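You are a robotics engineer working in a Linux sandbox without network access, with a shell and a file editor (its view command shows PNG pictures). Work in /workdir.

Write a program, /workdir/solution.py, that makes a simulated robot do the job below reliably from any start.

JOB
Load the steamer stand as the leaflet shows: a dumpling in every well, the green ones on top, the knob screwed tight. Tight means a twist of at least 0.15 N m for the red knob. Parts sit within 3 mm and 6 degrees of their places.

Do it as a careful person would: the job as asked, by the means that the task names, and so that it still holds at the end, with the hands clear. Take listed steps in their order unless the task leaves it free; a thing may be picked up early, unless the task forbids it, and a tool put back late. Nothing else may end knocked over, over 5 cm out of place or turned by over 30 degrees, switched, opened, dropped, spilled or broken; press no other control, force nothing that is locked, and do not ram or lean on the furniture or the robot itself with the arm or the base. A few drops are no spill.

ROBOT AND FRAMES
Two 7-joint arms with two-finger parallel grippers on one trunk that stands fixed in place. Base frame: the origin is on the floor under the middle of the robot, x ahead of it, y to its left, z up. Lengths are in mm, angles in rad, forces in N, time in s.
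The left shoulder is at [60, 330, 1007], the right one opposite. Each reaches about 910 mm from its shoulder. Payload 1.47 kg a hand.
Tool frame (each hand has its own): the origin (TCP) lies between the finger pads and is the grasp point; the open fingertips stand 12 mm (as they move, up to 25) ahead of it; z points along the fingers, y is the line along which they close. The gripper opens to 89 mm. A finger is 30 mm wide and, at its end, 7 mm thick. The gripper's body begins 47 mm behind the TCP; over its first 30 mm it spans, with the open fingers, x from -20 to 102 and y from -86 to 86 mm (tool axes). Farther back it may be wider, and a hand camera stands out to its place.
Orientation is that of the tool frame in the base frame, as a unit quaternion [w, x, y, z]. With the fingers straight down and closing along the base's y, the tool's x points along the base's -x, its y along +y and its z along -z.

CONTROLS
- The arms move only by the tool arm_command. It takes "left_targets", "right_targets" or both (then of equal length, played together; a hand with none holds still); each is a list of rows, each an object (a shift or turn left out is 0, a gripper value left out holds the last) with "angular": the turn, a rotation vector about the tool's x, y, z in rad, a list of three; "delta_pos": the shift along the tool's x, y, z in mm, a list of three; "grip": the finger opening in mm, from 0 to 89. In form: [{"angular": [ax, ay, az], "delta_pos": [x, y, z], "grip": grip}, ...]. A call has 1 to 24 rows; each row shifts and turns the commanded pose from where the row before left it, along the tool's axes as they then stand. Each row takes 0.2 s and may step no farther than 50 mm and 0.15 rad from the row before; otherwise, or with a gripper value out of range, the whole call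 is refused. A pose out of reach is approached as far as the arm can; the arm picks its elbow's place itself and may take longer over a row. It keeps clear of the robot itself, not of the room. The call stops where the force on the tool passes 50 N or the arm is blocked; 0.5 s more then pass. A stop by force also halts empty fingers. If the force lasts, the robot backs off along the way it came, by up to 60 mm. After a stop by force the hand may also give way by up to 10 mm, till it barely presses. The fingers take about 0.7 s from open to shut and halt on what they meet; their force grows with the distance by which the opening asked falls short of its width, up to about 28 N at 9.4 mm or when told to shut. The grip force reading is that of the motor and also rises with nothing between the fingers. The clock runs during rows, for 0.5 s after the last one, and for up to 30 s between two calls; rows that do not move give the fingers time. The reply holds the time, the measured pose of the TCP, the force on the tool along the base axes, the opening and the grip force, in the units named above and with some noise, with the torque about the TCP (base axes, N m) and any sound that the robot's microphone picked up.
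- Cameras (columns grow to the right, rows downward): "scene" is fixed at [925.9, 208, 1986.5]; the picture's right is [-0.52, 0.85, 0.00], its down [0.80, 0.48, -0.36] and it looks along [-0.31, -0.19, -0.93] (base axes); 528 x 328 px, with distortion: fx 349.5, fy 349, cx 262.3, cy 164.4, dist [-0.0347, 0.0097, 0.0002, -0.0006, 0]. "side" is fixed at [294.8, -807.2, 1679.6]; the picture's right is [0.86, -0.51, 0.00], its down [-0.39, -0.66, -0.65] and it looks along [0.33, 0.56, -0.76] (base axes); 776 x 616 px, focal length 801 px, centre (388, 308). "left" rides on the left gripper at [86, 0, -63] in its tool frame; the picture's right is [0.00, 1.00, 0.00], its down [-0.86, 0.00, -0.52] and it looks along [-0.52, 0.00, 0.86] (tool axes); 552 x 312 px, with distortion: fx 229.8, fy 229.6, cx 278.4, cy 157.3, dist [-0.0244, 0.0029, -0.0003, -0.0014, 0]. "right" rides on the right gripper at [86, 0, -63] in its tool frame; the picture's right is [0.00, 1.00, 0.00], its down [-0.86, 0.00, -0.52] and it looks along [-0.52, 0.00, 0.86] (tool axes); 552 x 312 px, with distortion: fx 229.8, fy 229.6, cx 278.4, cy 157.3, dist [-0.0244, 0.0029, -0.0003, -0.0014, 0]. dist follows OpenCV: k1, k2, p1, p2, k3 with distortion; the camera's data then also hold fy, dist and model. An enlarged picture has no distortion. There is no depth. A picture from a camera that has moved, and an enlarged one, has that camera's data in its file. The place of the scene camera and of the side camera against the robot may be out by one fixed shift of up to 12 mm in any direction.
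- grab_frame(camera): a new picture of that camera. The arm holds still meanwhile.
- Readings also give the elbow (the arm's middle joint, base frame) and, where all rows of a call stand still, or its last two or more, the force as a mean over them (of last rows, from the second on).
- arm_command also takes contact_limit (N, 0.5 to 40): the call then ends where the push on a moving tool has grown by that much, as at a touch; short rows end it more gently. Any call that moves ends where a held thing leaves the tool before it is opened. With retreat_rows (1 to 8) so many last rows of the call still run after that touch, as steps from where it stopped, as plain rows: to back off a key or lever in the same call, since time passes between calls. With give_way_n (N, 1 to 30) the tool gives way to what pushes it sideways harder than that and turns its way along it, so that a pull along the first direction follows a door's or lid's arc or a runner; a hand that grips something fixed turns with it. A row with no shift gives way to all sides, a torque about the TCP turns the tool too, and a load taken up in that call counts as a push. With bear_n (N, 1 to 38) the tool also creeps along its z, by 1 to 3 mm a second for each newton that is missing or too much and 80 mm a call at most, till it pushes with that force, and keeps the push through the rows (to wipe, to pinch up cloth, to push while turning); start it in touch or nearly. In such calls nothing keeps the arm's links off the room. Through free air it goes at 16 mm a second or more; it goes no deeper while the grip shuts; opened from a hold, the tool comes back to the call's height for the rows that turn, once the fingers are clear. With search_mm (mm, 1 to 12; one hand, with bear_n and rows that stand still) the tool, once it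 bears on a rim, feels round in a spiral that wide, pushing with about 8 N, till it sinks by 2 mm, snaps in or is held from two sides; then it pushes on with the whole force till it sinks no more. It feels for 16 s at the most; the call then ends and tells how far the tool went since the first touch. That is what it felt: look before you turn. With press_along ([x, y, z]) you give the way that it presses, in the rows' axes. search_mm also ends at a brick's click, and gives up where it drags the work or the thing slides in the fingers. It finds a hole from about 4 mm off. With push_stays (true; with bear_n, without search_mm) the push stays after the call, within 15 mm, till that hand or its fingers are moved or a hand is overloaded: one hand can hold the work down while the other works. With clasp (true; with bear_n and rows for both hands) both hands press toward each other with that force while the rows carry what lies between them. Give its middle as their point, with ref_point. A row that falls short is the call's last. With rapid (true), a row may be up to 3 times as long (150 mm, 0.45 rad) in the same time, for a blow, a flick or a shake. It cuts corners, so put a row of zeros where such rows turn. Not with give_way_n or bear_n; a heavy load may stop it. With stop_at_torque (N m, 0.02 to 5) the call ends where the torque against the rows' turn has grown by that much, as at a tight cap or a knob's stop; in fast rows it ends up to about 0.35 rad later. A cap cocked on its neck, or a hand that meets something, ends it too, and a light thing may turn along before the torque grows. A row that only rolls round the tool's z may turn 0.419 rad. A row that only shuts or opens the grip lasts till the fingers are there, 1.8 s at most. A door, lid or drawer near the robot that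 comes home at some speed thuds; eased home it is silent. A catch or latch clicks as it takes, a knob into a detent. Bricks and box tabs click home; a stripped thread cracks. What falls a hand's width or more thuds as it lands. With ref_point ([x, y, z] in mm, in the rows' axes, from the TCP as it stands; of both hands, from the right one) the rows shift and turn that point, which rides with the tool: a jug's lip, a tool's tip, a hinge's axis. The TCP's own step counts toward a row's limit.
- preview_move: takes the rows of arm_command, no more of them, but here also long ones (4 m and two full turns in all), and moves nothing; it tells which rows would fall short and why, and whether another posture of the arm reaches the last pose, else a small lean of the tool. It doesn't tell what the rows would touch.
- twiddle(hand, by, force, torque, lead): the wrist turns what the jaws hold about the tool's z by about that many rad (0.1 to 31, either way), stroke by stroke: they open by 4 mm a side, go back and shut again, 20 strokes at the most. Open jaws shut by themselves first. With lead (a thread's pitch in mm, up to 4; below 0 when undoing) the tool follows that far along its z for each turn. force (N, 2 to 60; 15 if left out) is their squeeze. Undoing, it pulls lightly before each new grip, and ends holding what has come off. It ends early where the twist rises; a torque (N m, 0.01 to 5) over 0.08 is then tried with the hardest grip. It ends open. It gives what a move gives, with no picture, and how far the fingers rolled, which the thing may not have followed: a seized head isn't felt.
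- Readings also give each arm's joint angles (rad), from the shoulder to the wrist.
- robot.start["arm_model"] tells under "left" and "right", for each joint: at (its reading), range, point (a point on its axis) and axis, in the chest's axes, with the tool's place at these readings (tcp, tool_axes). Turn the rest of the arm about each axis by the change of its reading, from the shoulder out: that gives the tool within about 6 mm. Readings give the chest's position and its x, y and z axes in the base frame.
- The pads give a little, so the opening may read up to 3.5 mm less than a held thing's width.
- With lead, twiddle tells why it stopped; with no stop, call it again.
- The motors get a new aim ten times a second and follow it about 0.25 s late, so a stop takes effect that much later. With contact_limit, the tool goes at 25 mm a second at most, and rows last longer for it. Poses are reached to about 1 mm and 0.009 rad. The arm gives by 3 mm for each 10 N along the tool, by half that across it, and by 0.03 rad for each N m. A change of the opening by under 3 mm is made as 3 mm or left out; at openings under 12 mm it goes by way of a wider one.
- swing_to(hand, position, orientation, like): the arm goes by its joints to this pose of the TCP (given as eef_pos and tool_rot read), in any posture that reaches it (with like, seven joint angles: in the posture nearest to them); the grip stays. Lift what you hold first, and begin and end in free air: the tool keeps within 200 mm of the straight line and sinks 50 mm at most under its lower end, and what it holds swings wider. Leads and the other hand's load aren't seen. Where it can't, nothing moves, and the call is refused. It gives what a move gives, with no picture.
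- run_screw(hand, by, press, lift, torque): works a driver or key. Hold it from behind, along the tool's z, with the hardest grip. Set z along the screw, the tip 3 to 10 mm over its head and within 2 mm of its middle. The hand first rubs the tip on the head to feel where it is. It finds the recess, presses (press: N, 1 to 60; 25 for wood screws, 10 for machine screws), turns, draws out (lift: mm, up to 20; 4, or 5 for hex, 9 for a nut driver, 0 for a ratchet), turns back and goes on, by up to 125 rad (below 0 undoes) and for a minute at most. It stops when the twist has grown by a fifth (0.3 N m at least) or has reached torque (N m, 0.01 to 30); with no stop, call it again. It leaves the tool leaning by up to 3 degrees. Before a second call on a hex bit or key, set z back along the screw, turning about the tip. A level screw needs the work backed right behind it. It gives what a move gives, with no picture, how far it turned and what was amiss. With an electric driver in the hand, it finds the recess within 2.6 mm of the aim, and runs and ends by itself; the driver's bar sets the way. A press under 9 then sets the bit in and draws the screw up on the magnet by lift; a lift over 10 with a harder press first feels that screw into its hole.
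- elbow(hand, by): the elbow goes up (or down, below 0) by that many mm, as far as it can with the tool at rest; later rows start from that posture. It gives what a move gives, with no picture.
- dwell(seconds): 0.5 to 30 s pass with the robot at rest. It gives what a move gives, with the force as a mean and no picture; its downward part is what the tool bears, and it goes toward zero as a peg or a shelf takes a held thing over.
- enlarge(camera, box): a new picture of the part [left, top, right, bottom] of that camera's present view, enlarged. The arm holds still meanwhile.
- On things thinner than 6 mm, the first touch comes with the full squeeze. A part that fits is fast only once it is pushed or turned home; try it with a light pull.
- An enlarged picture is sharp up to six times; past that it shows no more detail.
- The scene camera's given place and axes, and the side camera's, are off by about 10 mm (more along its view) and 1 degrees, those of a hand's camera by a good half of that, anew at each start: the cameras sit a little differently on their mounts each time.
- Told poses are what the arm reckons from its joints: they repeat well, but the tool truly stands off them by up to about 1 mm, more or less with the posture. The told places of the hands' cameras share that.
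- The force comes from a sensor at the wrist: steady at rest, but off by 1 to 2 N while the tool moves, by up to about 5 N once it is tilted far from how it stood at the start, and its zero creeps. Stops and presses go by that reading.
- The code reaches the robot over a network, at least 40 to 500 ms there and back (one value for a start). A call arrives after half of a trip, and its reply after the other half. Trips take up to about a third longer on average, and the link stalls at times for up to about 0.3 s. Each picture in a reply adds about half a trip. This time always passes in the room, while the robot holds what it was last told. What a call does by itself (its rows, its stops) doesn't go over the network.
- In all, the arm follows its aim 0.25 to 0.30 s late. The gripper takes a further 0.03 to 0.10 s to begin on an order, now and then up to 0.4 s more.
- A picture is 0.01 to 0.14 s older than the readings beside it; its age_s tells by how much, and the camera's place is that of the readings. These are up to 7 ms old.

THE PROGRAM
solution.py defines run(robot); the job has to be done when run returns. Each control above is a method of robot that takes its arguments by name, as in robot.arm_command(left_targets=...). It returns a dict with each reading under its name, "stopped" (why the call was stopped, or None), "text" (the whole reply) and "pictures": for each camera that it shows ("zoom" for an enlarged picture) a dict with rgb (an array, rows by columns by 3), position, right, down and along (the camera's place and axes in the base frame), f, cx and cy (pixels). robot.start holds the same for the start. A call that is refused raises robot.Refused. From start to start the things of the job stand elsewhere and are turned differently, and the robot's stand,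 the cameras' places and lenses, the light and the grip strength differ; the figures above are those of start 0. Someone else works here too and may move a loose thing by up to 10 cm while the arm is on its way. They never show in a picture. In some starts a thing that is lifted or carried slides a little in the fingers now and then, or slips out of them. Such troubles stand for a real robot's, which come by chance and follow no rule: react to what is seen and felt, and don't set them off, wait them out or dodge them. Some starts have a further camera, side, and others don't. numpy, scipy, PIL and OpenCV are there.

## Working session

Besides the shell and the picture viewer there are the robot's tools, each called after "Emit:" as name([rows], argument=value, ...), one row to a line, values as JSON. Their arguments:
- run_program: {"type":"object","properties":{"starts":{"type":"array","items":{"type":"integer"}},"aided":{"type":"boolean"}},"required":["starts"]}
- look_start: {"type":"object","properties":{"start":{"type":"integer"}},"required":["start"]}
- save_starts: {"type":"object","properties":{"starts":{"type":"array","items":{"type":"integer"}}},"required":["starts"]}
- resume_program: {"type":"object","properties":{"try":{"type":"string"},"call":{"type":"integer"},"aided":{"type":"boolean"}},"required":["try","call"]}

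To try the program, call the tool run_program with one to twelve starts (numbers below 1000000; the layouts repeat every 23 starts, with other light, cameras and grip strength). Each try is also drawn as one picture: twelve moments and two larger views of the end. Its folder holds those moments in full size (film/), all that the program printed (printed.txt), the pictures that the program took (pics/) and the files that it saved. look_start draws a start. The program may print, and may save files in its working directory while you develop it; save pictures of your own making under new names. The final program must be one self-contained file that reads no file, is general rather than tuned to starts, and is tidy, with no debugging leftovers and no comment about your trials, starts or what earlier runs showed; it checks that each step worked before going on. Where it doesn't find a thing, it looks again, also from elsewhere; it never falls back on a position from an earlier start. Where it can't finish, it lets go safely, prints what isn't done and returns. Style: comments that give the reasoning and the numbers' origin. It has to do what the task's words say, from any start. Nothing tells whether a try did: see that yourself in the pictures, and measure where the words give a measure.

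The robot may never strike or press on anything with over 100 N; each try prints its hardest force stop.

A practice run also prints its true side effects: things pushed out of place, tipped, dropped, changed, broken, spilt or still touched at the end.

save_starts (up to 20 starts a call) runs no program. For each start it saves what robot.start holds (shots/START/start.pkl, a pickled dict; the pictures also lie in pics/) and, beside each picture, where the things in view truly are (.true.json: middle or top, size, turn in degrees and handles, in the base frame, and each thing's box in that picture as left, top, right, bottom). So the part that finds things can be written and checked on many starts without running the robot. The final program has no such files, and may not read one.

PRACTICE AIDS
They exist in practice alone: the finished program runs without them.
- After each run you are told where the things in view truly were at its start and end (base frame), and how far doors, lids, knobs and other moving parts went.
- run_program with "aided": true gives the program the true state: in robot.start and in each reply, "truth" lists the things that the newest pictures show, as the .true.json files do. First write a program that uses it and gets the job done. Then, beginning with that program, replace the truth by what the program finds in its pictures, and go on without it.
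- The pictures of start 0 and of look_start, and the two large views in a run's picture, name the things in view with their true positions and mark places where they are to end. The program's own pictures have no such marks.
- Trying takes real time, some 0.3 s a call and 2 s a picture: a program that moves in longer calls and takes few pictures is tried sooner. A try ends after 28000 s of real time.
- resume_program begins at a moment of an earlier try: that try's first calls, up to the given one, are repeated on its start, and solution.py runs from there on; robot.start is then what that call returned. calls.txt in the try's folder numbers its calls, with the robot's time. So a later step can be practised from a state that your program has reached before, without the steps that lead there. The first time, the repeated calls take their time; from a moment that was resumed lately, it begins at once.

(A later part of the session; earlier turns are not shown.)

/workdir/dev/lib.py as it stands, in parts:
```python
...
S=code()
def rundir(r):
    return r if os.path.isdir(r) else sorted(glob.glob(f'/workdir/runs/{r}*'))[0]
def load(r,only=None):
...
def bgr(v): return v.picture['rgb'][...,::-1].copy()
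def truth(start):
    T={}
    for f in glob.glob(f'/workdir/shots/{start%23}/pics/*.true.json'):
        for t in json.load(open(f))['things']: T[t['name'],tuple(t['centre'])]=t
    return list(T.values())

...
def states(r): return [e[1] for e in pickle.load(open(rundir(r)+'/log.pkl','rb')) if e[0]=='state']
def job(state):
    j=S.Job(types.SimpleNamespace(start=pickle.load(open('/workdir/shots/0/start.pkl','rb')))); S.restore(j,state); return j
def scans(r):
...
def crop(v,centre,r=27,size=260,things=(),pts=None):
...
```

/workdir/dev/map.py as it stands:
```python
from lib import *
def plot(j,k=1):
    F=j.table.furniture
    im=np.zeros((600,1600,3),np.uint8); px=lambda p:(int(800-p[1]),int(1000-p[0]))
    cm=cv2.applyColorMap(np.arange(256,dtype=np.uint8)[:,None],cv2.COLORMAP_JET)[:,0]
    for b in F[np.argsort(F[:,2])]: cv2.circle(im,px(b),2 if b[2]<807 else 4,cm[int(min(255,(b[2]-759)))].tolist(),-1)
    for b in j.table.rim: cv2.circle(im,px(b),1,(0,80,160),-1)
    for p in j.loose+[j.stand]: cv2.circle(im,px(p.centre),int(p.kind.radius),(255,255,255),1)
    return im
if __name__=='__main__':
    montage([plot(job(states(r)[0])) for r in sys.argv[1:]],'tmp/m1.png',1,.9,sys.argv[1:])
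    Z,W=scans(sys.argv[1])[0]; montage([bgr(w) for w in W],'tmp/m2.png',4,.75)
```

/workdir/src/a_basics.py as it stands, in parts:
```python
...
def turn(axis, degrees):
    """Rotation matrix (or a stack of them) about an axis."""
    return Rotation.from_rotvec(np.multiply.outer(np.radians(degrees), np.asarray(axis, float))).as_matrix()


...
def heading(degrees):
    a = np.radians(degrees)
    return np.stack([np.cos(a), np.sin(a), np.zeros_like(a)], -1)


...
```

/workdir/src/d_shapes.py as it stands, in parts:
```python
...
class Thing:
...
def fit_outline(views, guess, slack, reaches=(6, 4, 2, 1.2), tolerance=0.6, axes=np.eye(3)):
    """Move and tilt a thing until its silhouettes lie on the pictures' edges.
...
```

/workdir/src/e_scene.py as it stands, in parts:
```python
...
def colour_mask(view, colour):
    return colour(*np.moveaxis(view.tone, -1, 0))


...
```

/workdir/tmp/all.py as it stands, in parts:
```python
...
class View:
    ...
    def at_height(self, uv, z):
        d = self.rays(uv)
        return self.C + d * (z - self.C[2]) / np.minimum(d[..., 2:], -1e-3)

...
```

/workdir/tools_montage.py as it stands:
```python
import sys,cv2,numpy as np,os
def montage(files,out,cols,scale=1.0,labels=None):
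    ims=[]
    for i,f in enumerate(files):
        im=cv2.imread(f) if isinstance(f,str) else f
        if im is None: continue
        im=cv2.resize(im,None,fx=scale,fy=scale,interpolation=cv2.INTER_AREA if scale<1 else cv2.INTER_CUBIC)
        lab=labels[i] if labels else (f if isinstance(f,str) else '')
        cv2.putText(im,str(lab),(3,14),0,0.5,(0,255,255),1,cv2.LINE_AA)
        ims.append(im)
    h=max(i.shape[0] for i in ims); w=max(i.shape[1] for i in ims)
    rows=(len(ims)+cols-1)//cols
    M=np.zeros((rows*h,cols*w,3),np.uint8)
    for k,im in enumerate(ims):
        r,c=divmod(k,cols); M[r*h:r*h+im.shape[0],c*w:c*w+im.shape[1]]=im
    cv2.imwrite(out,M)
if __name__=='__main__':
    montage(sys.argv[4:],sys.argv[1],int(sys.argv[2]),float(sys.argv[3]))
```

```bash
cd /workdir && sed -n 331,640p src/g_job.py; cat dev/t3.py; cat dev/lib.py
```

```text
            arm.held = None
            raise Lost(f"the fingers missed the {kind.name}")
        self.loose.remove(thing)
        self.withdraw(arm, step=12)

    def withdraw(self, arm, step=25):
        if arm.way_out is not None:
            arm.line(arm.way_out, step=step, rest=2)
            arm.way_out = None

    @staticmethod
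    def view_held(arm):
        held = arm.see_held()
        if held is None:
            raise Trouble(f"the {arm.held.kind.name} is not in the fingers as it should be")
        arm.held = held

    @staticmethod
    def aim(arm, goal, R):
        """The tool pose near orientation R that puts the held part at the goal."""
        held = arm.held
        pivot = np.cross(R @ held.axis, goal.axis)
        if held.kind not in DUMPLINGS or np.linalg.norm(pivot) > 0.2:       # a dumpling settles by itself
            R = Rotation.from_rotvec(pivot).as_matrix() @ R
        if held.kind is PLATE:     # its goal's frame is that of the grasp, between two wells
            R = turn(UP, wrap(bearing(goal.frame[:, 0]) + 45 - bearing(R @ held.frame[:, 0]), 90)) @ R
        return goal.centre - R @ held.centre, R

    def lower(self, arm, goal, R):
        """From above the goal, set the held part down, let go and draw back."""
        p, R = self.aim(arm, goal, R)
        arm.way_out = np.r_[p[:2], arm.p[2]]
        if self.room().clearance(arm, p[None], R[None], hand_boxes(GRIPS[goal.kind].opening))[0] < -1:
            raise Trouble(f"no room for the fingers to set the {goal.kind.name} down")
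        arm.follow([arm.way_out, p + 16 * UP], [R, R], step=20, rest=1)
        arm.settle()
        if not arm.creep(p + 0.7 * UP, step=2) and arm.at[2] > p[2] + 7:
            raise Trouble(f"something is in the way of the {goal.kind.name}")
        dbg('  lowered', arm.at - p, arm.force)  #DBG
        self.let_go(arm)

    def let_go(self, arm):
        arm.grip(GRIPS[arm.held.kind].opening)
        arm.held = None
        self.withdraw(arm)

    def set_aside(self, plan):
        arm, goal = plan.arm, plan.goal
        self.travel(arm, self.aim(arm, goal, plan.R)[0] + 50 * UP, plan.R)
        self.view_held(arm)
        self.lower(arm, goal, plan.R)
        # It settles as it likes, so it is looked at again.  A plate's goal has the frame of the grasp.
        self.loose.append(Thing(goal.kind, goal.centre, goal.frame @ turn(UP, 45), match=1.0,
                                sure=goal.kind is PLATE, moves=plan.thing.moves + 1))

    def fill_well(self, plan):
        arm, goal = plan.arm, plan.goal
        self.travel(arm, self.aim(arm, goal, plan.R)[0] + BACK * UP, plan.R)
        self.view_held(arm)
        view = self.snap(arm, self.tier.centre, PLATE.radius)
        plate = fit_vents([view], self.tier, (4, 4, 0.3, 0.3, 3), 8)
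        if plate.match < 4:        # the rod may hide the last free well
            plate = fit_outline([view], self.tier, (4, 4, 0.3, 0.3), (6, 4, 2), 1.2)
        well = min(plate.place(WELLS), key=lambda well: apart(well, goal.centre))
        dbg('  well', well, (well - goal.centre)[:2], plate.match); LOG.append(('fit', 'well', [view.n], pack(plate)))  #DBG
        if plate.match < 0.35:
            raise Lost("the well is not where it was")
        goal = standing(goal.kind, well, well[2])
        self.lower(arm, goal, plan.R)
        view = self.snap(arm, goal.centre, 32)
        fit = fit_part(view, goal, 4)
        dbg('  placed', fit.centre - goal.centre, round(fit.match, 2), off(fit)); LOG.append(('fit', 'placed', [view.n], pack(fit)))  #DBG
        if fit.match < 0.5 or apart(fit.centre, goal.centre) > 2.8:
            self.loose.append(replace(goal, match=1.0))
            raise Trouble(f"the {goal.kind.name} may not sit in the middle of its well")
        self.load.append(replace(fit, frame=np.eye(3)))

    def view_rod(self, arm, R):
        """Find the rod's tip with the hand in its working orientation, so that the arm's errors cancel."""
        tip = np.r_[self.stand.centre[:2], ROD_TOP]
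        rim = self.tier or self.stand
        # 18 degrees off the tool's axis, the camera sees past the fingers and what they hold.
        p = tip - R @ [37, 0, 88]
        back = unit(R[:, 0] * [1, 1, 0])      # a hand that leans far has to draw back to see the foot too
        while arm.camera.sight(rim.centre, p, R)[1][1] < 15:
            p = p + 10 * back
        self.travel(arm, arm.tucked(p, R), R)
        view = self.snap(arm, rim.centre, rim.kind.radius + 15)
        fit = fit_outline([view], rim, (10, 10, 0.3, 0.3), (12, 8, 4, 2), 1.2)
        dbg('  rim', fit.centre - rim.centre, round(fit.match, 2), off(fit)); LOG.append(('fit', 'rim', [view.n], pack(fit)))  #DBG
        if fit.match < 0.25:
            raise Lost("the stand is not where it was")
        guess = standing(ROD, fit.centre, ROD_TOP - ROD.height)
        if np.linalg.norm(arm.p - (p := arm.tucked(np.r_[fit.centre[:2], ROD_TOP] - R @ [37, 0, 88], R))) > 8:
            self.travel(arm, p, R)
        view = arm.camera.shoot_at(guess.centre + 8 * UP, 22)
        fit = fit_outline([view], guess, (2, 2, 0.2, 0.2), (3.5, 2.5, 1.5, 1), 0.4)
        dbg('  rod', fit.centre - guess.centre, round(fit.match, 2), fit.centre); LOG.append(('fit', 'rod', [view.n], pack(fit)))  #DBG
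        self.shift_stand((fit if fit.match > 0.4 else guess).centre)

    def thread(self, plan):
        """Put the held part over the rod's tip and lead it down."""
        arm, kind = plan.arm, plan.goal.kind
        self.view_rod(arm, plan.R)
        self.view_held(arm)
        goal = replace(plan.goal, centre=np.r_[self.stand.centre[:2], plan.goal.centre[2]])
        p, R = self.aim(arm, goal, plan.R)
        touch = p + UP * (ROD_TOP - goal.bottom())          # the tool's place where the part meets the tip
        self.travel(arm, touch + 15 * UP, R)
        arm.way_out = arm.p
        if kind is KNOB:
            return self.screw(arm, touch)
        try:
            miss = self.enter(arm, touch)
            arm.way_out = arm.way_out + miss
            if arm.creep(p + miss + 8 * UP, step=5, limit=6):
                arm.creep(p + miss + UP, step=2)
        except Slipped:
            dbg('  slipped at the rod')  #DBG
            pass      # it may well have slid down the rod by itself
        dbg('  down', arm.at - p, arm.force)  #DBG
        arm.grip(GRIPS[kind].opening)
        arm.held = None
        self.load.append(self.seat(kind))
        arm.line(arm.p + UP * min(BACK, arm.way_out[2] - arm.p[2]), step=20, rest=2)
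        self.check_seat(arm)

    def enter(self, arm, touch):
        """Feel for the rod's tip, in widening rings if need be.  Returns how far aside it was."""
        for miss in [np.zeros(3), *ring(1.8, 4), *ring(3.2, 6, 30)]:
            arm.line(touch + miss + 5 * UP, step=10, rest=1)
            arm.settle()
            entered = arm.creep(touch + miss - 11 * UP, step=1.3)
            if entered and arm.held.kind is PLATE:      # a plate gives way in the fingers rather than be felt
                held = arm.held
                self.view_held(arm)
                entered, arm.held = held.centre[2] - arm.held.centre[2] < 4, held
            dbg('  enter', miss[:2], entered, arm.at - touch, arm.force)  #DBG
            if entered:
                return miss
            arm.line(touch + miss + 5 * UP, step=10)
        raise Trouble(f"the {arm.held.kind.name} does not go over the rod")

    def check_seat(self, arm):
        """See that the last part is down on the one before: as the hand leaves it, else from round about."""
        seat = self.load[-1]
        views = [arm.camera.shoot_at(seat.centre, seat.kind.radius + 18)]
        self.withdraw(arm)
        for again in False, True:
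            views = list(islice(self.look_round(seat, (45, 25, 60)), 2)) if again else views
            if seat.kind is PLATE:
                fit = fit_vents(views, seat, (2, 2, 5, 3, 10))
            else:
                fit = fit_outline(views, seat, (0.7, 0.7, 5, 0.3))
            found = fit.match >= (8 if seat.kind is PLATE else 0.5)
            dbg('  seated', fit.centre - seat.centre, round(fit.match, 2), 'tilt', round(tilt_of(fit.axis), 1), 'yaw', round(bearing(fit.frame[:, 0]), 1), off(fit)); LOG.append(('fit', 'seated', [v.n for v in views], pack(fit)))  #DBG
            if found and abs(fit.centre[2] - seat.centre[2]) < 4:      # 3 mm allowed, and 1 for the measurement
                if seat.kind is PLATE:
                    self.load[-1] = standing(PLATE, fit.centre, seat.bottom(), bearing(fit.frame[:, 0]))
                return
        self.load.pop()
        if found:
            raise Failure(f"the {seat.kind.name} is on the rod, but not down in its place")
        raise Lost(f"the {seat.kind.name} is not on the rod")

    def screw(self, arm, touch):
        """Set the knob on the thread, and turn it till the wrist feels the twist that is asked for."""
        arm.line(touch + 4 * UP, step=10, rest=1)
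        arm.settle()
        arm.creep(touch - 8 * UP, step=1)
        dbg('  knob on', arm.at - touch, arm.force)  #DBG
        home = touch - UP * (ROD_TOP - self.seat(KNOB).bottom())
        arm.held = None
        for _ in range(6):
            reply = arm.read(self.robot.twiddle(hand=arm.name, by=25, force=15, torque=0.25, lead=1.25))
            dbg('  twiddle', reply["stopped"], arm.at - touch, arm.gap, [l for l in reply["text"].split('\n') if not l.startswith(('left_', 'right_', 'chest'))])  #DBG
            arm.p, arm.R = arm.at, arm.at_R
            if reply["stopped"]:
                break
            arm.line(home + 3 * UP, step=5, rest=1)        # the open hand keeps up with the sinking knob
            arm.settle()
        self.load.append(self.seat(KNOB))
        self.check_seat(arm)

    def attempt(self, kind):
        """One move towards the leaflet's next step: it may only bring the part to a better place."""
        arm = next((arm for arm in self.arms if arm.held), None)
        if arm:
            plan = (redirect(self.plan, self.room(), self.final_goals(kind)) if self.plan.final else None) or redirect(
                self.plan, self.room(), self.spare_goals(self.plan.thing, True))
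            if plan is None:
                raise Trouble(f"there is no place for the {kind.name}")
        elif self.adopt(kind):
            return
        else:
            t0 = time.time()  #DBG
            plan = self.choose(kind)
            dbg(len(self.load) + 1, kind.name, plan.arm.name, plan.thing.centre.round(), 'tilt', round(tilt_of(plan.thing.axis)), 'pitch', plan.hold.pitch, np.round(plan.hold.spot, 1), 'final' if plan.final else ('aside', plan.goal.centre.round(), round(tilt_of(plan.goal.axis))), 'mark', round(plan.mark, 1), 'clock', plan.arm.clock, 'plan', round(time.time() - t0, 1))  #DBG
            self.pick(plan)
        if not plan.final:
            self.set_aside(plan)
        elif kind in DUMPLINGS:
            self.fill_well(plan)
        else:
            self.thread(plan)

    def recover(self):
        """Draw the hands back from whatever went wrong, and look again if things may have moved."""
        for arm in self.arms:
            if arm.held is None and arm.way_out is not None:
                arm.grip(max(arm.opening, GRIPS[self.plan.thing.kind].opening))
            self.withdraw(arm)
            if arm.held and not arm.grips():
                arm.held, self.stale = None, True
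        if self.stand is None:
            self.survey(self.get_bearings())
        elif self.stale and any(arm.held for arm in self.arms):
            self.seek_stand()
        elif self.stale:
            self.survey()
        self.stale = False

    def seek_stand(self):
        """While one hand is full, the other looks where the stand has got to."""
        arm = next(arm for arm in self.arms if arm.held is None)
        self.make_way(arm)
        self.climb(arm)
        arm.grip(89)
        views = []
        for x, y in (60, 90), (60, -90), (-60, -90), (-60, 90):
            self.overhead(arm, max(self.table.middle[0] + x - 58, 440), self.stand.centre[1] + y)
            views.append(arm.camera.shoot(CLEAR))
        self.find_stand(views, [thing for thing in self.loose if thing.kind is PLATE])
        self.park(arm)

    def work(self):
        if restore(self): self.stale = False  #DBG
        attempts = [0] * len(LEAFLET)
        while len(self.load) < len(LEAFLET):
            step = len(self.load)
            attempts[step] += 1
            if attempts[step] > 12:
                raise Failure(f"the {LEAFLET[step].name} could not be put on")
            try:
                self.recover()
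                dump(self)  #DBG
                self.attempt(LEAFLET[step])
            except (Trouble, self.robot.Refused) as trouble:
                print(f"Step {step + 1}: {trouble}.")
                dbg(f"!!! Step {step + 1}: {trouble}.")  #DBG
                self.stale |= isinstance(trouble, Lost)

    def put_down(self, arm):
        """Get rid of a part that is still in hand: on a free place, or else where it was taken from."""
        self.withdraw(arm)
        if arm.held:
            plan = redirect(self.plan, self.room(), self.spare_goals(self.plan.thing, True))
            goal, R = (plan.goal, plan.R) if plan else (self.plan.thing, self.plan.pick[1])
            self.travel(arm, self.aim(arm, goal, R)[0] + 50 * UP, R)
            self.lower(arm, goal, R)

    def wind_up(self):
        """Leave with empty hands, well away from the work."""
        for arm in sorted(self.arms, key=lambda arm: arm.parked) if self.stand else []:
            for step in self.put_down, self.park:
                try:
                    step(arm)
                except (Trouble, self.robot.Refused) as trouble:
                    print(f"While clearing the {arm.name} hand away: {trouble}.")


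def pack(t): return t and dict(t.__dict__, kind=t.kind.name)  #DBG
def unpack(d): return d and Thing(**dict(d, kind={k.name: k for k in (*SMALL, PLATE, FOOT, ROD)}[d['kind']]))  #DBG
def dump(j): LOG.append(('state', dict(table=j.table.__dict__, loose=[pack(t) for t in j.loose], load=[pack(t) for t in j.load], stand=pack(j.stand), clock=max(a.clock for a in j.arms), arms=[({k: v for k, v in a.__dict__.items() if k not in ('robot', 'camera', 'held')}, {k: v for k, v in a.camera.__dict__.items() if k not in ('arm', 'lens')}, {k: v for k, v in a.camera.lens.items() if k != 'rgb'}, pack(a.held)) for a in j.arms])))  #DBG
def restore(j, d=None):  #DBG
    d = d or globals().get('RESUME')  #DBG
    if not d: return False  #DBG
    j.table.__dict__.update(d['table']); j.loose, j.load, j.stand = [unpack(t) for t in d['loose']], [unpack(t) for t in d['load']], unpack(d['stand'])  #DBG
    for a, (A, C, lens, held) in zip(j.arms, d['arms']): a.__dict__.update(A); a.camera.__dict__.update(C); a.camera.lens = lens; a.held = unpack(held)  #DBG
    return True  #DBG
def true(t):  #DBG
    T = next((e[1] for e in LOG[:-5:-1] if e[0] == 'truth'), None)  #DBG
    if not T: return None  #DBG
    b = min(T, key=lambda b: np.linalg.norm((t.centre - b['centre'])[:2]) + .3 * abs(t.centre[2] - b['centre'][2]) + 50 * (b['name'].split()[-1] != t.kind.name.split()[-1]))  #DBG
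    return b if np.linalg.norm((t.centre - b['centre'])[:2]) < 25 else None  #DBG
def off(t):  #DBG
    b = true(t)  #DBG
    return f"<{t.centre - b['centre']} {b['tilt']} {b['yaw']}>" if b else ''  #DBG
def run(robot):
    if robot.start['clock'] > 0:  #DBG
        globals()['RESUME'] = pickle.load(open('/workdir/tmp/state.pkl', 'rb')); robot.start = pickle.load(open('/workdir/shots/0/start.pkl', 'rb'))  #DBG
    job = Job(robot)
    try:
        job.work()
        print("The stand is loaded and its knob is tight.")
    except Failure as failure:
        print(f"Not finished: {failure}.  Still to go on: {', '.join(kind.name for kind in LEAFLET[len(job.load):])}.")
    finally:
        job.wind_up()
def run(robot, inner=run):  #DBG
    t0 = time.time()  #DBG
    try: inner(robot)  #DBG
    except Exception: traceback.print_exc(file=__import__('sys').stdout)  #DBG
    pickle.dump(LOG, open('log.pkl', 'wb')); print('real', round(time.time() - t0))  #DBG
def work(self):
    self.recover(); dump(self)
    todo=lambda:[t for t in self.loose if t.kind is not PLATE and (not t.sure or tilt_of(t.axis)>10 or self.table.inset(t.centre)<-5) and t.misses<3 and t.moves<4]
    for n in range(14):
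        try:
            self.recover(); dump(self)
            for a in self.arms:
                if a.held: self.put_down(a)
            T=sorted(todo(),key=lambda t:(-t.moves,-self.table.inset(t.centre)))
            if not T: break
            t=T[0]
            if not t.sure: t=self.inspect(t)
            if t not in todo(): continue
            t0=time.time()
            for least in 4,2,.5,-1.5:
                plan=self.best_plan(t,self.spare_goals(t,least<=2 and not t.moves),least)
                if plan: break
            if not plan: dbg('NO PLAN',t.kind.name,t.centre); print('NO PLAN',t.kind.name,t.centre); t.misses=9; continue
            dbg(n,t.kind.name,plan.arm.name,t.centre.round(),'tilt',round(tilt_of(t.axis)),'pitch',plan.hold.pitch,np.round(plan.hold.spot,1),plan.goal.centre.round(),round(tilt_of(plan.goal.axis)),'least',least,'mark',round(plan.mark,1),'clock',plan.arm.clock,'plan',round(time.time()-t0,1))
            self.pick(plan); self.set_aside(plan)
        except (Trouble,self.robot.Refused) as e:
            print(n,e); dbg('!!!',e); self.stale|=isinstance(e,Lost)
    print('left:',[(t.kind.name,t.centre.round(),round(tilt_of(t.axis))) for t in self.loose if tilt_of(t.axis)>10 or not t.sure], [sum(t.kind is k for t in self.loose) for k in SMALL])
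Job.work=work
import sys,glob,json,pickle,types,os
sys.path.insert(0,'/workdir')
from tools_montage import montage
import numpy as np, cv2
def code():
    m=types.ModuleType('sol'); sys.modules['sol']=m
    src=''.join(open(f).read() for f in sorted(glob.glob('/workdir/src/*.py')))
    open('/workdir/tmp/all.py','w').write(src)
    exec(compile(src,'/workdir/tmp/all.py','exec'),m.__dict__); return m
S=code()
def rundir(r):
    return r if os.path.isdir(r) else sorted(glob.glob(f'/workdir/runs/{r}*'))[0]
def load(r,only=None):
    "views of a run"
    d=rundir(r); L=pickle.load(open(d+'/log.pkl','rb')); files=sorted(glob.glob(d+'/pics/*_zoom.png'),key=lambda f:int(os.path.basename(f).split('_')[0])); V=[]
    for n,(e,f) in enumerate(zip([e[1] for e in L if e[0]=='pic'],files)):
        if only is not None and n not in only: V.append(None); continue
        pic=json.load(open(f[:-3]+'json')); pic['rgb']=cv2.imread(f)[...,::-1].copy()
        cam=types.SimpleNamespace(told_place=e['told'],place=e['place'],axes=e['axes'],tint=e.get('tint',np.array([.3,-.3,4.4])),pad_give=1.5)
        v=S.View(pic,cam,e['gap']); v.meta=e; v.n=n; V.append(v)
    for e in L:
        if e[0]=='cover' and e[1]<len(V) and V[e[1]] is not None: V[e[1]].covered=cv2.imdecode(e[2],0).astype(np.float32)
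    return V,L
def bgr(v): return v.picture['rgb'][...,::-1].copy()
def truth(start):
    T={}
    for f in glob.glob(f'/workdir/shots/{start%23}/pics/*.true.json'):
        for t in json.load(open(f))['things']: T[t['name'],tuple(t['centre'])]=t
    return list(T.values())

def draw(im,v,thing,col=(0,255,255),k=1):
    P,uv,n=S.outline(v,thing)
    for p in uv: cv2.circle(im,tuple((((p+.5)*k-.5)*16).round().astype(int)),10,col,-1,cv2.LINE_AA,4)
    a=(v.project(np.array([thing.centre,thing.centre+thing.axis*15]))*k).astype(int); cv2.line(im,tuple(a[0]),tuple(a[1]),col,1,cv2.LINE_AA)
    return im
RUNS=['014_start1','014_start4','014_start8','014_start10','015_start25','015_start28','015_start32','015_start41','015_start42','015_start44']
def survey(r):
    V,L=load('runs/'+r); V=[v for v in V if v.meta['by'].endswith('/run')]
    for h in('left','right'):
        W=[v for v in V if v.meta['hand']==h]; cam=W[0].camera
        for v in W: v.camera=cam
        S.measure_tint(cam,[v for v in W if v.C[0]>500])
    return V

def states(r): return [e[1] for e in pickle.load(open(rundir(r)+'/log.pkl','rb')) if e[0]=='state']
def job(state):
    j=S.Job(types.SimpleNamespace(start=pickle.load(open('/workdir/shots/0/start.pkl','rb')))); S.restore(j,state); return j
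def scans(r):
    "list of (zoom views, wide views) for each survey of a job run"
    L=pickle.load(open(rundir(r)+'/log.pkl','rb')); P=[e[1] for e in L if e[0]=='pic']
    idx=[i for i,e in enumerate(P) if e['by'].split('/')[-1] in('scan','get_bearings')]
    V,_=load(r,set(idx)); out=[]
    for i in idx:
        if not out or i-last>5: out.append(([],[]))
        last=i; out[-1][int(V[i].f<300)].append(V[i])
    for Z,W in out:
        for h in('left','right'):
            A=[v for v in Z+W if v.meta['hand']==h]
            if not A: continue
            for v in A: v.camera=A[-1].camera
            S.measure_tint(A[-1].camera,[v for v in A if v.C[0]>500 and v.f>300])
    return out
KINDS={k.name:k for k in (*S.SMALL,S.PLATE,S.FOOT,S.ROD)}
def mkview(pic,e):
    cam=types.SimpleNamespace(told_place=e['told'],place=e['place'],axes=e['axes'],tint=e.get('tint'))
    v=S.View(pic,cam,e['gap']); v.meta=e; return v
def crop(v,centre,r=27,size=260,things=(),pts=None):
    "upright crop round a point"
    c=v.project(centre); k=size/(2*r*float(v.scale(centre)))
    M=np.array([[-k,0,size/2+k*c[0]],[0,-k,size/2+k*c[1]]])
    im=cv2.warpAffine(bgr(v),M,(size,size),flags=cv2.INTER_CUBIC)
    for t,col in things:
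        for p in S.outline(v,t)[1]: cv2.circle(im,tuple(((M@np.r_[p,1])*16).round().astype(int)),12,col,-1,cv2.LINE_AA,4)
    for P,col in pts or []:
        for p in P: cv2.circle(im,tuple(((M@np.r_[p,1])*16).round().astype(int)),14,col,-1,cv2.LINE_AA,4)
    return im
```

```bash
cd /workdir && cat dev/fits.py; cat dev/map2.py; ls runs | tail -50; ls shots; python3 - <<'E'
import sys; sys.path.insert(0,'dev')
from lib import *
for s in range(23):
    T=truth(s)
    print(s,[(t['name'][:12],[round(x) for x in t['centre']],t.get('tilt')) for t in T if (t.get('tilt') or 0)>5 or t['centre'][2]<781 and 'dump' in t['name']])
E
```

```text
"usage: fits.py run what [from] [count] : draws logged fits"
from lib import *
r=sys.argv[1]; what=sys.argv[2].split(','); a=int(sys.argv[3]) if len(sys.argv)>3 else 0; n=int(sys.argv[4]) if len(sys.argv)>4 else 12
K={k.name:k for k in (*S.SMALL,S.PLATE,S.FOOT,S.ROD)}
L=pickle.load(open(rundir(r)+'/log.pkl','rb')); F=[e for e in L if e[0]=='fit' and (e[1] in what or 'all' in what)][a:][:n]
V,_=load(r,{i for e in F for i in e[2]}); ims=[]; lab=[]
for e in F:
    t=S.Thing(K[e[3]['kind']],e[3]['centre'],e[3]['frame'])
    for i in e[2]:
        v=V[i]; im=draw(bgr(v),v,t)
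        if t.kind is S.PLATE:
            for p in v.project(t.place(S.VENTS.reshape(-1,3))): cv2.circle(im,tuple((p*16).round().astype(int)),16,(0,0,255),-1,cv2.LINE_AA,4)
        im=cv2.resize(im,(400,228),interpolation=cv2.INTER_AREA)
        ims.append(im); lab.append(f"{i} {e[1]} {e[3]['match']:.2f}")
montage(ims,'tmp/m1.png',4,1,lab)
from map import *
import time
ims=[]
for r in sys.argv[1:]:
    Z,W=scans(r)[0]; j=job(states(r)[0]); t=time.time(); j.table.find_board(Z+W); j.table.find_furniture(Z+W,[j.stand,*j.loose]); print(len(j.table.furniture),time.time()-t); ims.append(plot(j))
montage(ims,'tmp/m2.png',1,.8,sys.argv[1:])
012_start0
013_start0
013_start10
013_start2
013_start7
014_start1
014_start10
014_start4
014_start8
015_start25
015_start28
015_start32
015_start41
015_start42
015_start44
016_start0
017_start0
018_start0
019_start0
019_start6
020_start0
020_start6
021_start1
021_start18
021_start4
022_start11
022_start17
022_start20
023_start11
023_start17
023_start34
023_start57
024_start11
025_start11
026_start17
026_start34
027_start17
027_start20
027_start22
028_start17
028_start20
028_start22
029_start1
029_start10
029_start18
029_start2
029_start3
029_start4
029_start5
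029_start8
0
1
10
11
12
13
14
15
16
17
18
19
2
20
21
22
3
4
5
6
7
8
9
0 [('steamer plat', [631, 582, 777], 7), ('spinach dump', [693, -405, 779], 29)]
1 [('wheat dumpli', [693, -170, 779], 31), ('spinach dump', [534, -427, 774], 159)]
2 [('short spacer', [703, -204, 769], 90)]
3 [('wheat dumpli', [669, -391, 779], 71)]
4 [('steamer plat', [673, 587, 777], 7), ('wheat dumpli', [695, -479, 774], 159), ('wheat dumpli', [598, -439, 779], 71)]
5 [('wheat dumpli', [670, -576, 774], 159)]
6 []
7 []
8 [('long spacer', [766, -144, 769], 90)]
9 [('wheat dumpli', [634, -530, 774], 161)]
10 []
11 []
12 [('wheat dumpli', [522, -489, 779], 70), ('wheat dumpli', [694, -349, 778], 27)]
13 [('wheat dumpli', [493, -491, 779], 71)]
14 [('wheat dumpli', [743, -255, 779], 31)]
15 [('wheat dumpli', [518, -531, 779], 36)]
16 [('wheat dumpli', [744, -465, 778], 26), ('wheat dumpli', [743, -257, 778], 29)]
17 []
18 [('wheat dumpli', [780, -14, 774], 159), ('wheat dumpli', [737, -183, 778], 30), ('spinach dump', [528, -426, 778], 28)]
19 [('wheat dumpli', [655, -483, 778], 29), ('wheat dumpli', [745, -413, 778], 26)]
20 []
21 [('steamer plat', [643, 582, 777], 7), ('wheat dumpli', [792, -164, 779], 34), ('wheat dumpli', [571, -479, 774], 159)]
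22 [('steamer plat', [642, 534, 777], 7)]
```

Emit:
look_start(start=10)

```text
clock: 0.0
left_eef_pos: [366.0, 139.7, 1091.7]
left_tool_rot: [0.0, 0.0, 1.0, 0.0]
left_wrist_force: [0.0, 0.0, 0.0]
left_ft_torque: [0.0, 0.0, 0.0]
left_finger_gap: 88.8
left_grasp_force: 0.1
left_joint angles: [1.068, -0.438, -0.396, 2.068, -0.166, 1.482, -2.421]
left_elbow: [39.0, 410.2, 1293.1]
right_eef_pos: [321.5, -633.0, 1010.9]
right_tool_rot: [0.0, 0.0, 1.0, 0.001]
right_wrist_force: [0.0, 0.0, 0.0]
right_ft_torque: [0.0, 0.0, 0.0]
right_finger_gap: 88.8
right_grasp_force: 0.0
right_joint angles: [-0.36, -0.286, -0.447, 2.178, -0.129, 1.227, 2.396]
right_elbow: [17.0, -338.0, 1301.0]
chest position: [0.1, 0.1, 1006.9]
chest axes: [[1.0, -0.0002, 0.0], [0.0002, 1.0, 0.0], [0.0, 0.0, 1.0]]
pictures: runs/030_start10/pics/000_scene.png, runs/030_start10/pics/000_right.png, runs/030_start10/pics/000_left.png, runs/030_start10/pics/000_side.png
```

View /workdir/runs/030_start10/pics/000_side.png

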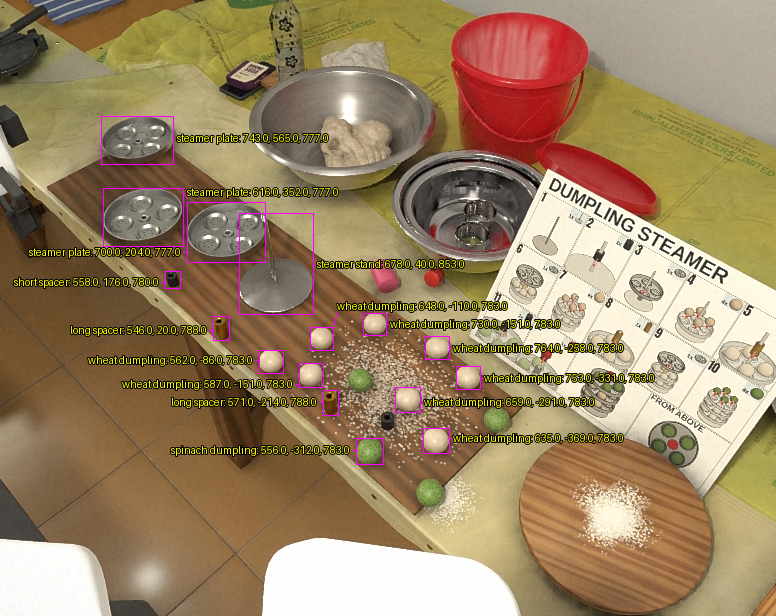

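```bash
cd /workdir && cat runs/029_start10/dbg.txt | head -30; python3 - <<'E'
import sys; sys.path.insert(0,'dev')
from lib import *
Z,W=scans('029_start10')[0]
ims=[];lab=[]
for v in Z+W:
    m=S.colour_mask(v,S.is_red)
    if m.sum()>60: print(v.n,v.C.round(),m.sum(), v.f); ims.append(cv2.resize(cv2.rotate(bgr(v),cv2.ROTATE_180),(552,312))); lab.append(str(v.n))
montage(ims,'tmp/m1.png',2,1,lab)
E
```

```text
calib left [1.07 2.61 0.85] [-0.23 -0.3  -0.67] 138 147 [ 86.33  -0.23 -63.54]
calib right [ 0.55 -3.96 -6.77] [-0.32 -0.01  0.63] 135 152 [ 86.23   0.04 -63.39]
survey [676.99  40.21 775.  ] [('wheat dumpling', [0.95, 0.95, 0.92, 0.92, 0.91, 0.9, 0.88, 0.86]), ('green dumpling', [0.97, 0.89, 0.87, 0.86]), ('short spacer', [0.84, 0.8]), ('long spacer', [0.89, 0.87]), ('knob', []), ('plate', [58.0, 60.0, 84.0])]
     lead 0.0 0 0 0.8
     lead 0.27 0 0 0.82
  inspect green dumpling [ 633.6  -214.38  783.5 ] tilt 0 0 match 0.82 0.97 
     lead 0.0 0 0 0.88
     lead 0.32 0 0 0.87
  inspect wheat dumpling [ 752.19 -331.57  783.5 ] tilt 0 0 match 0.87 0.94 <[-0.81 -0.57  0.5 ] 0 -23.0>
     lead 0.0 0 0 0.82
     lead 0.23 0 0 0.84
  inspect green dumpling [ 555.36 -312.34  783.5 ] tilt 0 0 match 0.84 0.97 <[-0.64 -0.34  0.5 ] 0 77.0>
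     lead 0.0 0 0 0.87
     lead 0.3 0 0 0.88
  inspect green dumpling [ 567.51 -418.14  783.5 ] tilt 0 0 match 0.88 1.0 
18 [ 526.  183. 1108.] 83 453.2
21 [ 804.  -19. 1107.] 569 453.2
23 [ 804. -219. 1108.] 1427 453.2
25 [ 805. -418. 1108.] 931 453.2
9 [ 808.  183. 1107.] 316 221.1
22 [ 804.  -19. 1107.] 106 221.1
24 [ 804. -219. 1108.] 411 221.1
26 [ 805. -418. 1108.] 701 221.1
```

View /workdir/tmp/m1.png

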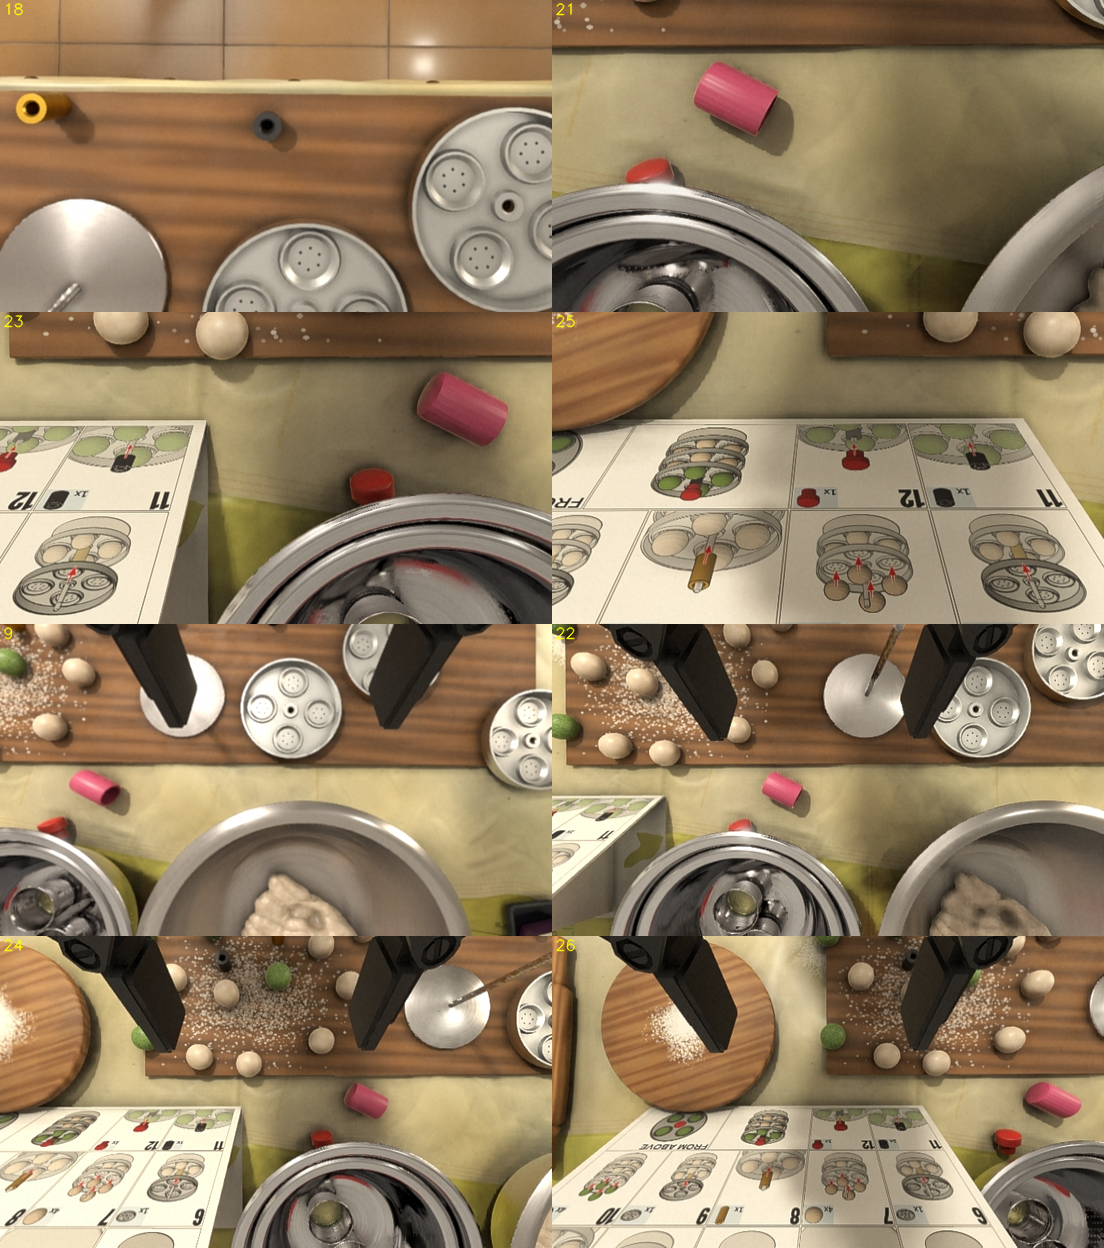

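```bash
cd /workdir && cat > dev/k1.py <<'E'
from lib import *
r='029_start10'
Z,W=scans(r)[0]; j=job(states(r)[0])
V={v.n:v for v in Z+W}
for n in 21,23,9,22,24,26:
    v=V[n]; m=S.colour_mask(v,S.is_red).astype(np.uint8)
    c,l,st,ce=cv2.connectedComponentsWithStats(m)
    for i in range(1,c):
        if st[i,4]>25: print(n,st[i],v.at_height(ce[i],775).round())
best=None
for yaw in range(0,360,30):
  g=S.Thing(S.KNOB,np.array([890,-90,773.]),S.turn(S.heading(yaw),90))
  f=S.fit_outline([V[23],V[26],V[24],V[21]],g,(15,15,2,30),(12,9,6,4,2,1.2)); print(yaw,f.centre,f.axis,f.match)
  if best is None or f.match>best.match: best=f
montage([crop(V[n],best.centre,40,300,[(best,(0,255,255))]) for n in (21,23,24,26)],'tmp/m1.png',4,1)
print([np.linalg.norm(best.centre-a.shoulder) for a in j.arms], j.table.middle)
print([e[1:] for e in pickle.load(open(rundir(r)+'/log.pkl','rb')) if e[0]=='cand' and e[1]=='knob'])
E
python3 dev/k1.py
```

```text
21 [436 131  41  23 553] [ 871. -151.  775.]
23 [112  55  18   7  38] [ 936. -106.  775.]
23 [ 159  121   42   35 1192] [ 876. -149.  775.]
23 [538 154  14  18 175] [ 856. -418.  775.]
9 [486 103  27  16 302] [ 878. -151.  775.]
22 [355 107  19  10  91] [ 871. -152.  775.]
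24 [190  66  26   8  42] [ 936. -107.  775.]
24 [446 100   9   6  32] [ 885. -481.  775.]
24 [220 102  20  16 263] [ 876. -149.  775.]
24 [406 118  11   7  48] [ 858. -422.  775.]
26 [35 53 14 11 48] [957. -65. 775.]
26 [ 83  94  25  25 470] [ 881. -147.  775.]
26 [282 101   9   7  47] [ 886. -434.  775.]
26 [340 104   7   6  32] [ 881. -520.  775.]
26 [258 119  11   8  64] [ 858. -399.  775.]
26 [420 122   9   5  30] [ 853. -642.  775.]
0 [869.05 -88.62 772.84] [-0.17 -0.87 -0.46] 0.11894483593510216
30 [870.41 -91.81 773.11] [-0.32  0.34 -0.88] 0.10559091493058906
60 [870.1  -96.72 772.43] [ 0.85 -0.52 -0.01] 0.10708068124484006
90 [882.03 -95.53 769.31] [-0.83 -0.56  0.07] 0.13295066791615232
120 [877.96 -84.28 772.55] [-0.91 -0.23  0.35] 0.08853802545087312
150 [ 874.76 -103.11  772.62] [-0.08  0.96 -0.27] 0.11701901978159208
180 [884.29 -84.13 772.31] [ 0.25  0.21 -0.95] 0.10652312004386487
210 [869.08 -95.32 773.04] [-0.28 -0.42  0.86] 0.07506484183235394
240 [869.42 -91.03 772.99] [ 0.45 -0.34  0.82] 0.11564622596494836
270 [885.89 -93.4  771.8 ] [-0.13  0.69 -0.71] 0.10303467748165382
300 [877.26 -83.31 772.82] [-0.17  0.12 -0.98] 0.11111050723271329
330 [ 871.18 -101.32  773.06] [-0.72 -0.61  0.32] 0.13566084461650862
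[np.float64(947.9776257993982), np.float64(874.5193783326928)] [657.5  80. ]
[('knob', array([ 882.76, -148.42,  772.92]), array([-0.86, -0.44, -0.26]), np.float64(0.5424998146168721), np.float64(0.3389830508474576), 21), ('knob', array([ 875.33, -149.98,  774.  ]), array([0., 0., 1.]), np.float64(0.5089144053101984), np.float64(0.815668202764977), 23)]
```

View /workdir/tmp/m1.png

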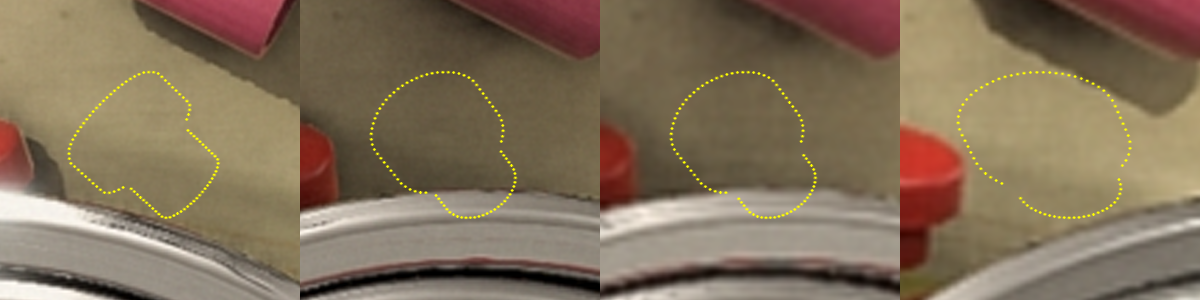

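```bash
cd /workdir && grep -B4 -A3 "halted" runs/029_*/dbg.txt | cut -c1-230 | head -70; grep -h "twiddle" runs/028_start20/dbg.txt | cut -c1-700
```

```text
runs/029_start1/dbg.txt-  hover [ 0.31 -0.39  0.  ] 0.78 <[0.44 0.17 0.59] 71 130.0>
runs/029_start1/dbg.txt-   settle [ 0.57 -0.45 -0.63] [ 0.67 -0.45 -0.33] [-0.33  0.05  0.77] 
runs/029_start1/dbg.txt-  grip 30.7 18.0 err [0.67 0.25 0.67]
runs/029_start1/dbg.txt-   !! left stopped in row 1 (left hand): the held thing left the tool; the commanded pose is now the measured one [] [484.7 189.  818.8] [ 0.9  0.6 -0.9]
runs/029_start1/dbg.txt:!!! the arm halted, but nothing has slipped
runs/029_start1/dbg.txt-   settle [-0.    0.15  0.16] 
runs/029_start1/dbg.txt-  lowered [-0.1   0.15  0.96] [-0.2  0.4 -0.6]
--
runs/029_start18/dbg.txt-  hover [-0.56 -0.54  0.  ] 0.83 <[ 0.53 -0.24 -0.64] 159 -24.0>
runs/029_start18/dbg.txt-   settle [ 0.23 -1.55  2.4 ] [0.03 0.85 0.2 ] [ 0.33 -0.15 -0.2 ] 
runs/029_start18/dbg.txt-  grip 32.0 0.1 err [0.63 0.15 0.6 ]
runs/029_start18/dbg.txt-   !! left stopped in row 1 (left hand): the held thing left the tool; the commanded pose is now the measured one [] [775.2  -8.6 802.2] [-0.1 -0.3 -0.2]
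runs/029_start18/dbg.txt:!!! the arm halted, but nothing has slipped
runs/029_start18/dbg.txt-  held [-11.74   0.14  17.21] moved [-2.54  0.14 -3.51] turn [ 0.63 -0.04  1.09] 0.62 34.0 <[-0.9  -0.49  0.78] 158 -19.0>
runs/029_start18/dbg.txt-   settle [0.32 0.14 0.17] 
runs/029_start18/dbg.txt-  lowered [ 0.82 -0.76  1.07] [-0.2 -0.3 -0.2]
  twiddle None [ 0.59  0.27 -9.32] 47.1 clock: 1171.1
  twiddle None [  0.59  -0.53 -11.92] 47.1 clock: 1235.0
  twiddle the twist at the wrist rose to the torque asked for [  0.09   0.17 -12.32] 47.1 clock: 1271.0
```

```bash
cd /workdir && grep -v "lead\|settle" runs/029_start4/dbg.txt | cut -c1-200 | head -60; python3 dev/fits.py 029_start4 hover 0 8
```

```text
calib left [ 1.24 -0.17  7.36] [-0.26  0.04  0.27] 123 124 [ 86.11  -0.24 -63.42]
calib right [-13.82  -1.38   7.6 ] [0.18 0.11 0.24] 133 150 [ 87.14  -0.37 -62.39]
survey [677.27  40.3  775.  ] [('wheat dumpling', [0.92, 0.9, 0.89, 0.89, 0.87, 0.87, 0.86, 0.84, 0.55]), ('green dumpling', [1.0, 0.87, 0.84, 0.81]), ('short spacer', [0.95, 0.92]), ('long spacer', [
  inspect wheat dumpling [ 597.6 -439.8  778.6] tilt 69 -92 match 0.87 0.99 <[-0.4 -0.8 -0.4] 71 148.0>
0 wheat dumpling right [ 598. -440.  779.] tilt 69 pitch 28 [ 5.   0.  24.4] [660. -70. 784.] 0 least 4 mark -7.6 clock 151.0 plan 0.2
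  hover [0.59 0.19 0.  ] 0.89 <[ 0.18 -0.61 -0.4 ] 71 148.0>
  grip 34.7 1.8 err [-0.34 -1.14  0.86]
  held [ 2.3   0.15 19.63] moved [ 0.15  0.15 -0.44] turn [-0.99  1.17  0.52] 0.7 34.7 <[-0.56  0.59  0.96] 3 178.0>
  lowered [ 0.39 -0.36  1.39] [ 1.3 -0.6 -0.6]
  inspect wheat dumpling [660.43 -70.73 783.5 ] tilt 0 0 match 0.91 0.82 <[-0.57  0.27  0.5 ] 0 178.0>
  inspect wheat dumpling [ 694.56 -477.86  773.38] tilt 159 63 match 0.82 0.94 <[-0.44  1.14 -0.62] 159 16.0>
2 wheat dumpling right [ 695. -478.  773.] tilt 159 pitch 159 [ 7.   0.  19.4] [ 615. -160.  784.] 159 least 2 mark -14.4 clock 229.1 plan 1.0
  hover [-1.19  1.34  0.  ] 0.34 <[-1.63  2.48 -0.62] 159 16.0>
!!! a wheat dumpling is not where it was
survey [677.35  40.23 775.  ] [('wheat dumpling', [0.87, 0.92, 1.0, 0.91, 0.9, 0.87, 0.89, 0.86]), ('green dumpling', [1.0, 0.81, 0.87, 0.84]), ('short spacer', [0.95, 0.92]), ('long spacer', [0.93, 0
  inspect wheat dumpling [ 694.64 -477.9   773.38] tilt 159 63 match 0.81 0.94 <[-0.36  1.1  -0.62] 159 16.0>
3 wheat dumpling right [ 695. -478.  773.] tilt 159 pitch 159 [ 7.   0.  19.4] [ 615. -160.  784.] 159 least 2 mark -14.3 clock 350.9 plan 0.8
  hover [-0.74  0.62  0.  ] 0.53 <[-1.11  1.72 -0.62] 159 16.0>
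  grip 35.2 1.8 err [0.21 0.35 0.08]
  held [ 8.01  0.02 20.71] moved [ 1.4   0.02 -0.61] turn [ 0.78 -2.35  0.3 ] 0.95 34.7 <[ 0.39 -0.3  -0.4 ] 159 59.0>
  lowered [-0.25  0.02  1.19] [ 0.6 -0.5  0. ]
  inspect wheat dumpling [ 613.71 -160.94  783.34] tilt 159 116 match 0.62 0.91 <[-0.29  0.06  0.34] 159 60.0>
4 wheat dumpling right [ 614. -161.  783.] tilt 159 pitch -135 [ 0.   0.  20.4] [585. 185. 789.] 71 least 4 mark -12.5 clock 428.9 plan 0.9
  hover [-0.73  2.25  0.  ] 0.91 <[-1.03  2.31  0.34] 159 60.0>
  grip 34.7 2.9 err [ 0.81 -0.12  0.65]
  held [ 2.12  0.16 23.47] moved [0.08 0.16 1.24] turn [ 2.1   0.94 -2.09] 0.72 34.5 <[-0.68 -0.16  1.32] 71 -101.0>
  lowered [ 0.22 -0.66  1.57] [ 1.5 -1.  -1.1]
  inspect wheat dumpling [585.04 183.41 788.7 ] tilt 70 0 match 0.88 0.88 <[-0.96 -0.59  0.7 ] 70 -101.0>
5 wheat dumpling left [585. 183. 789.] tilt 70 pitch -44 [ 0.   0.  24.4] [585. 185. 788.] 28 least 4 mark -8.6 clock 497.7 plan 0.7
  hover [1.82 0.8  0.  ] 0.78 <[0.86 0.21 0.7 ] 70 -101.0>
  grip 34.7 2.3 err [ 0.58  0.57 -0.16]
  held [ 4.15 -0.08 20.94] moved [ 0.07 -0.08  1.01] turn [-0.09 -0.05 -0.09] 0.6 34.7 <[ 0.65 -0.82  1.11] 29 -119.0>
  lowered [ 0.25 -0.25  0.38] [-0.2 -1.  -0.9]
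  inspect wheat dumpling [571.06 186.96 783.5 ] tilt 0 0 match 0.76 0.86 <[-0.94 -1.04  0.5 ] 0 -114.0>
```

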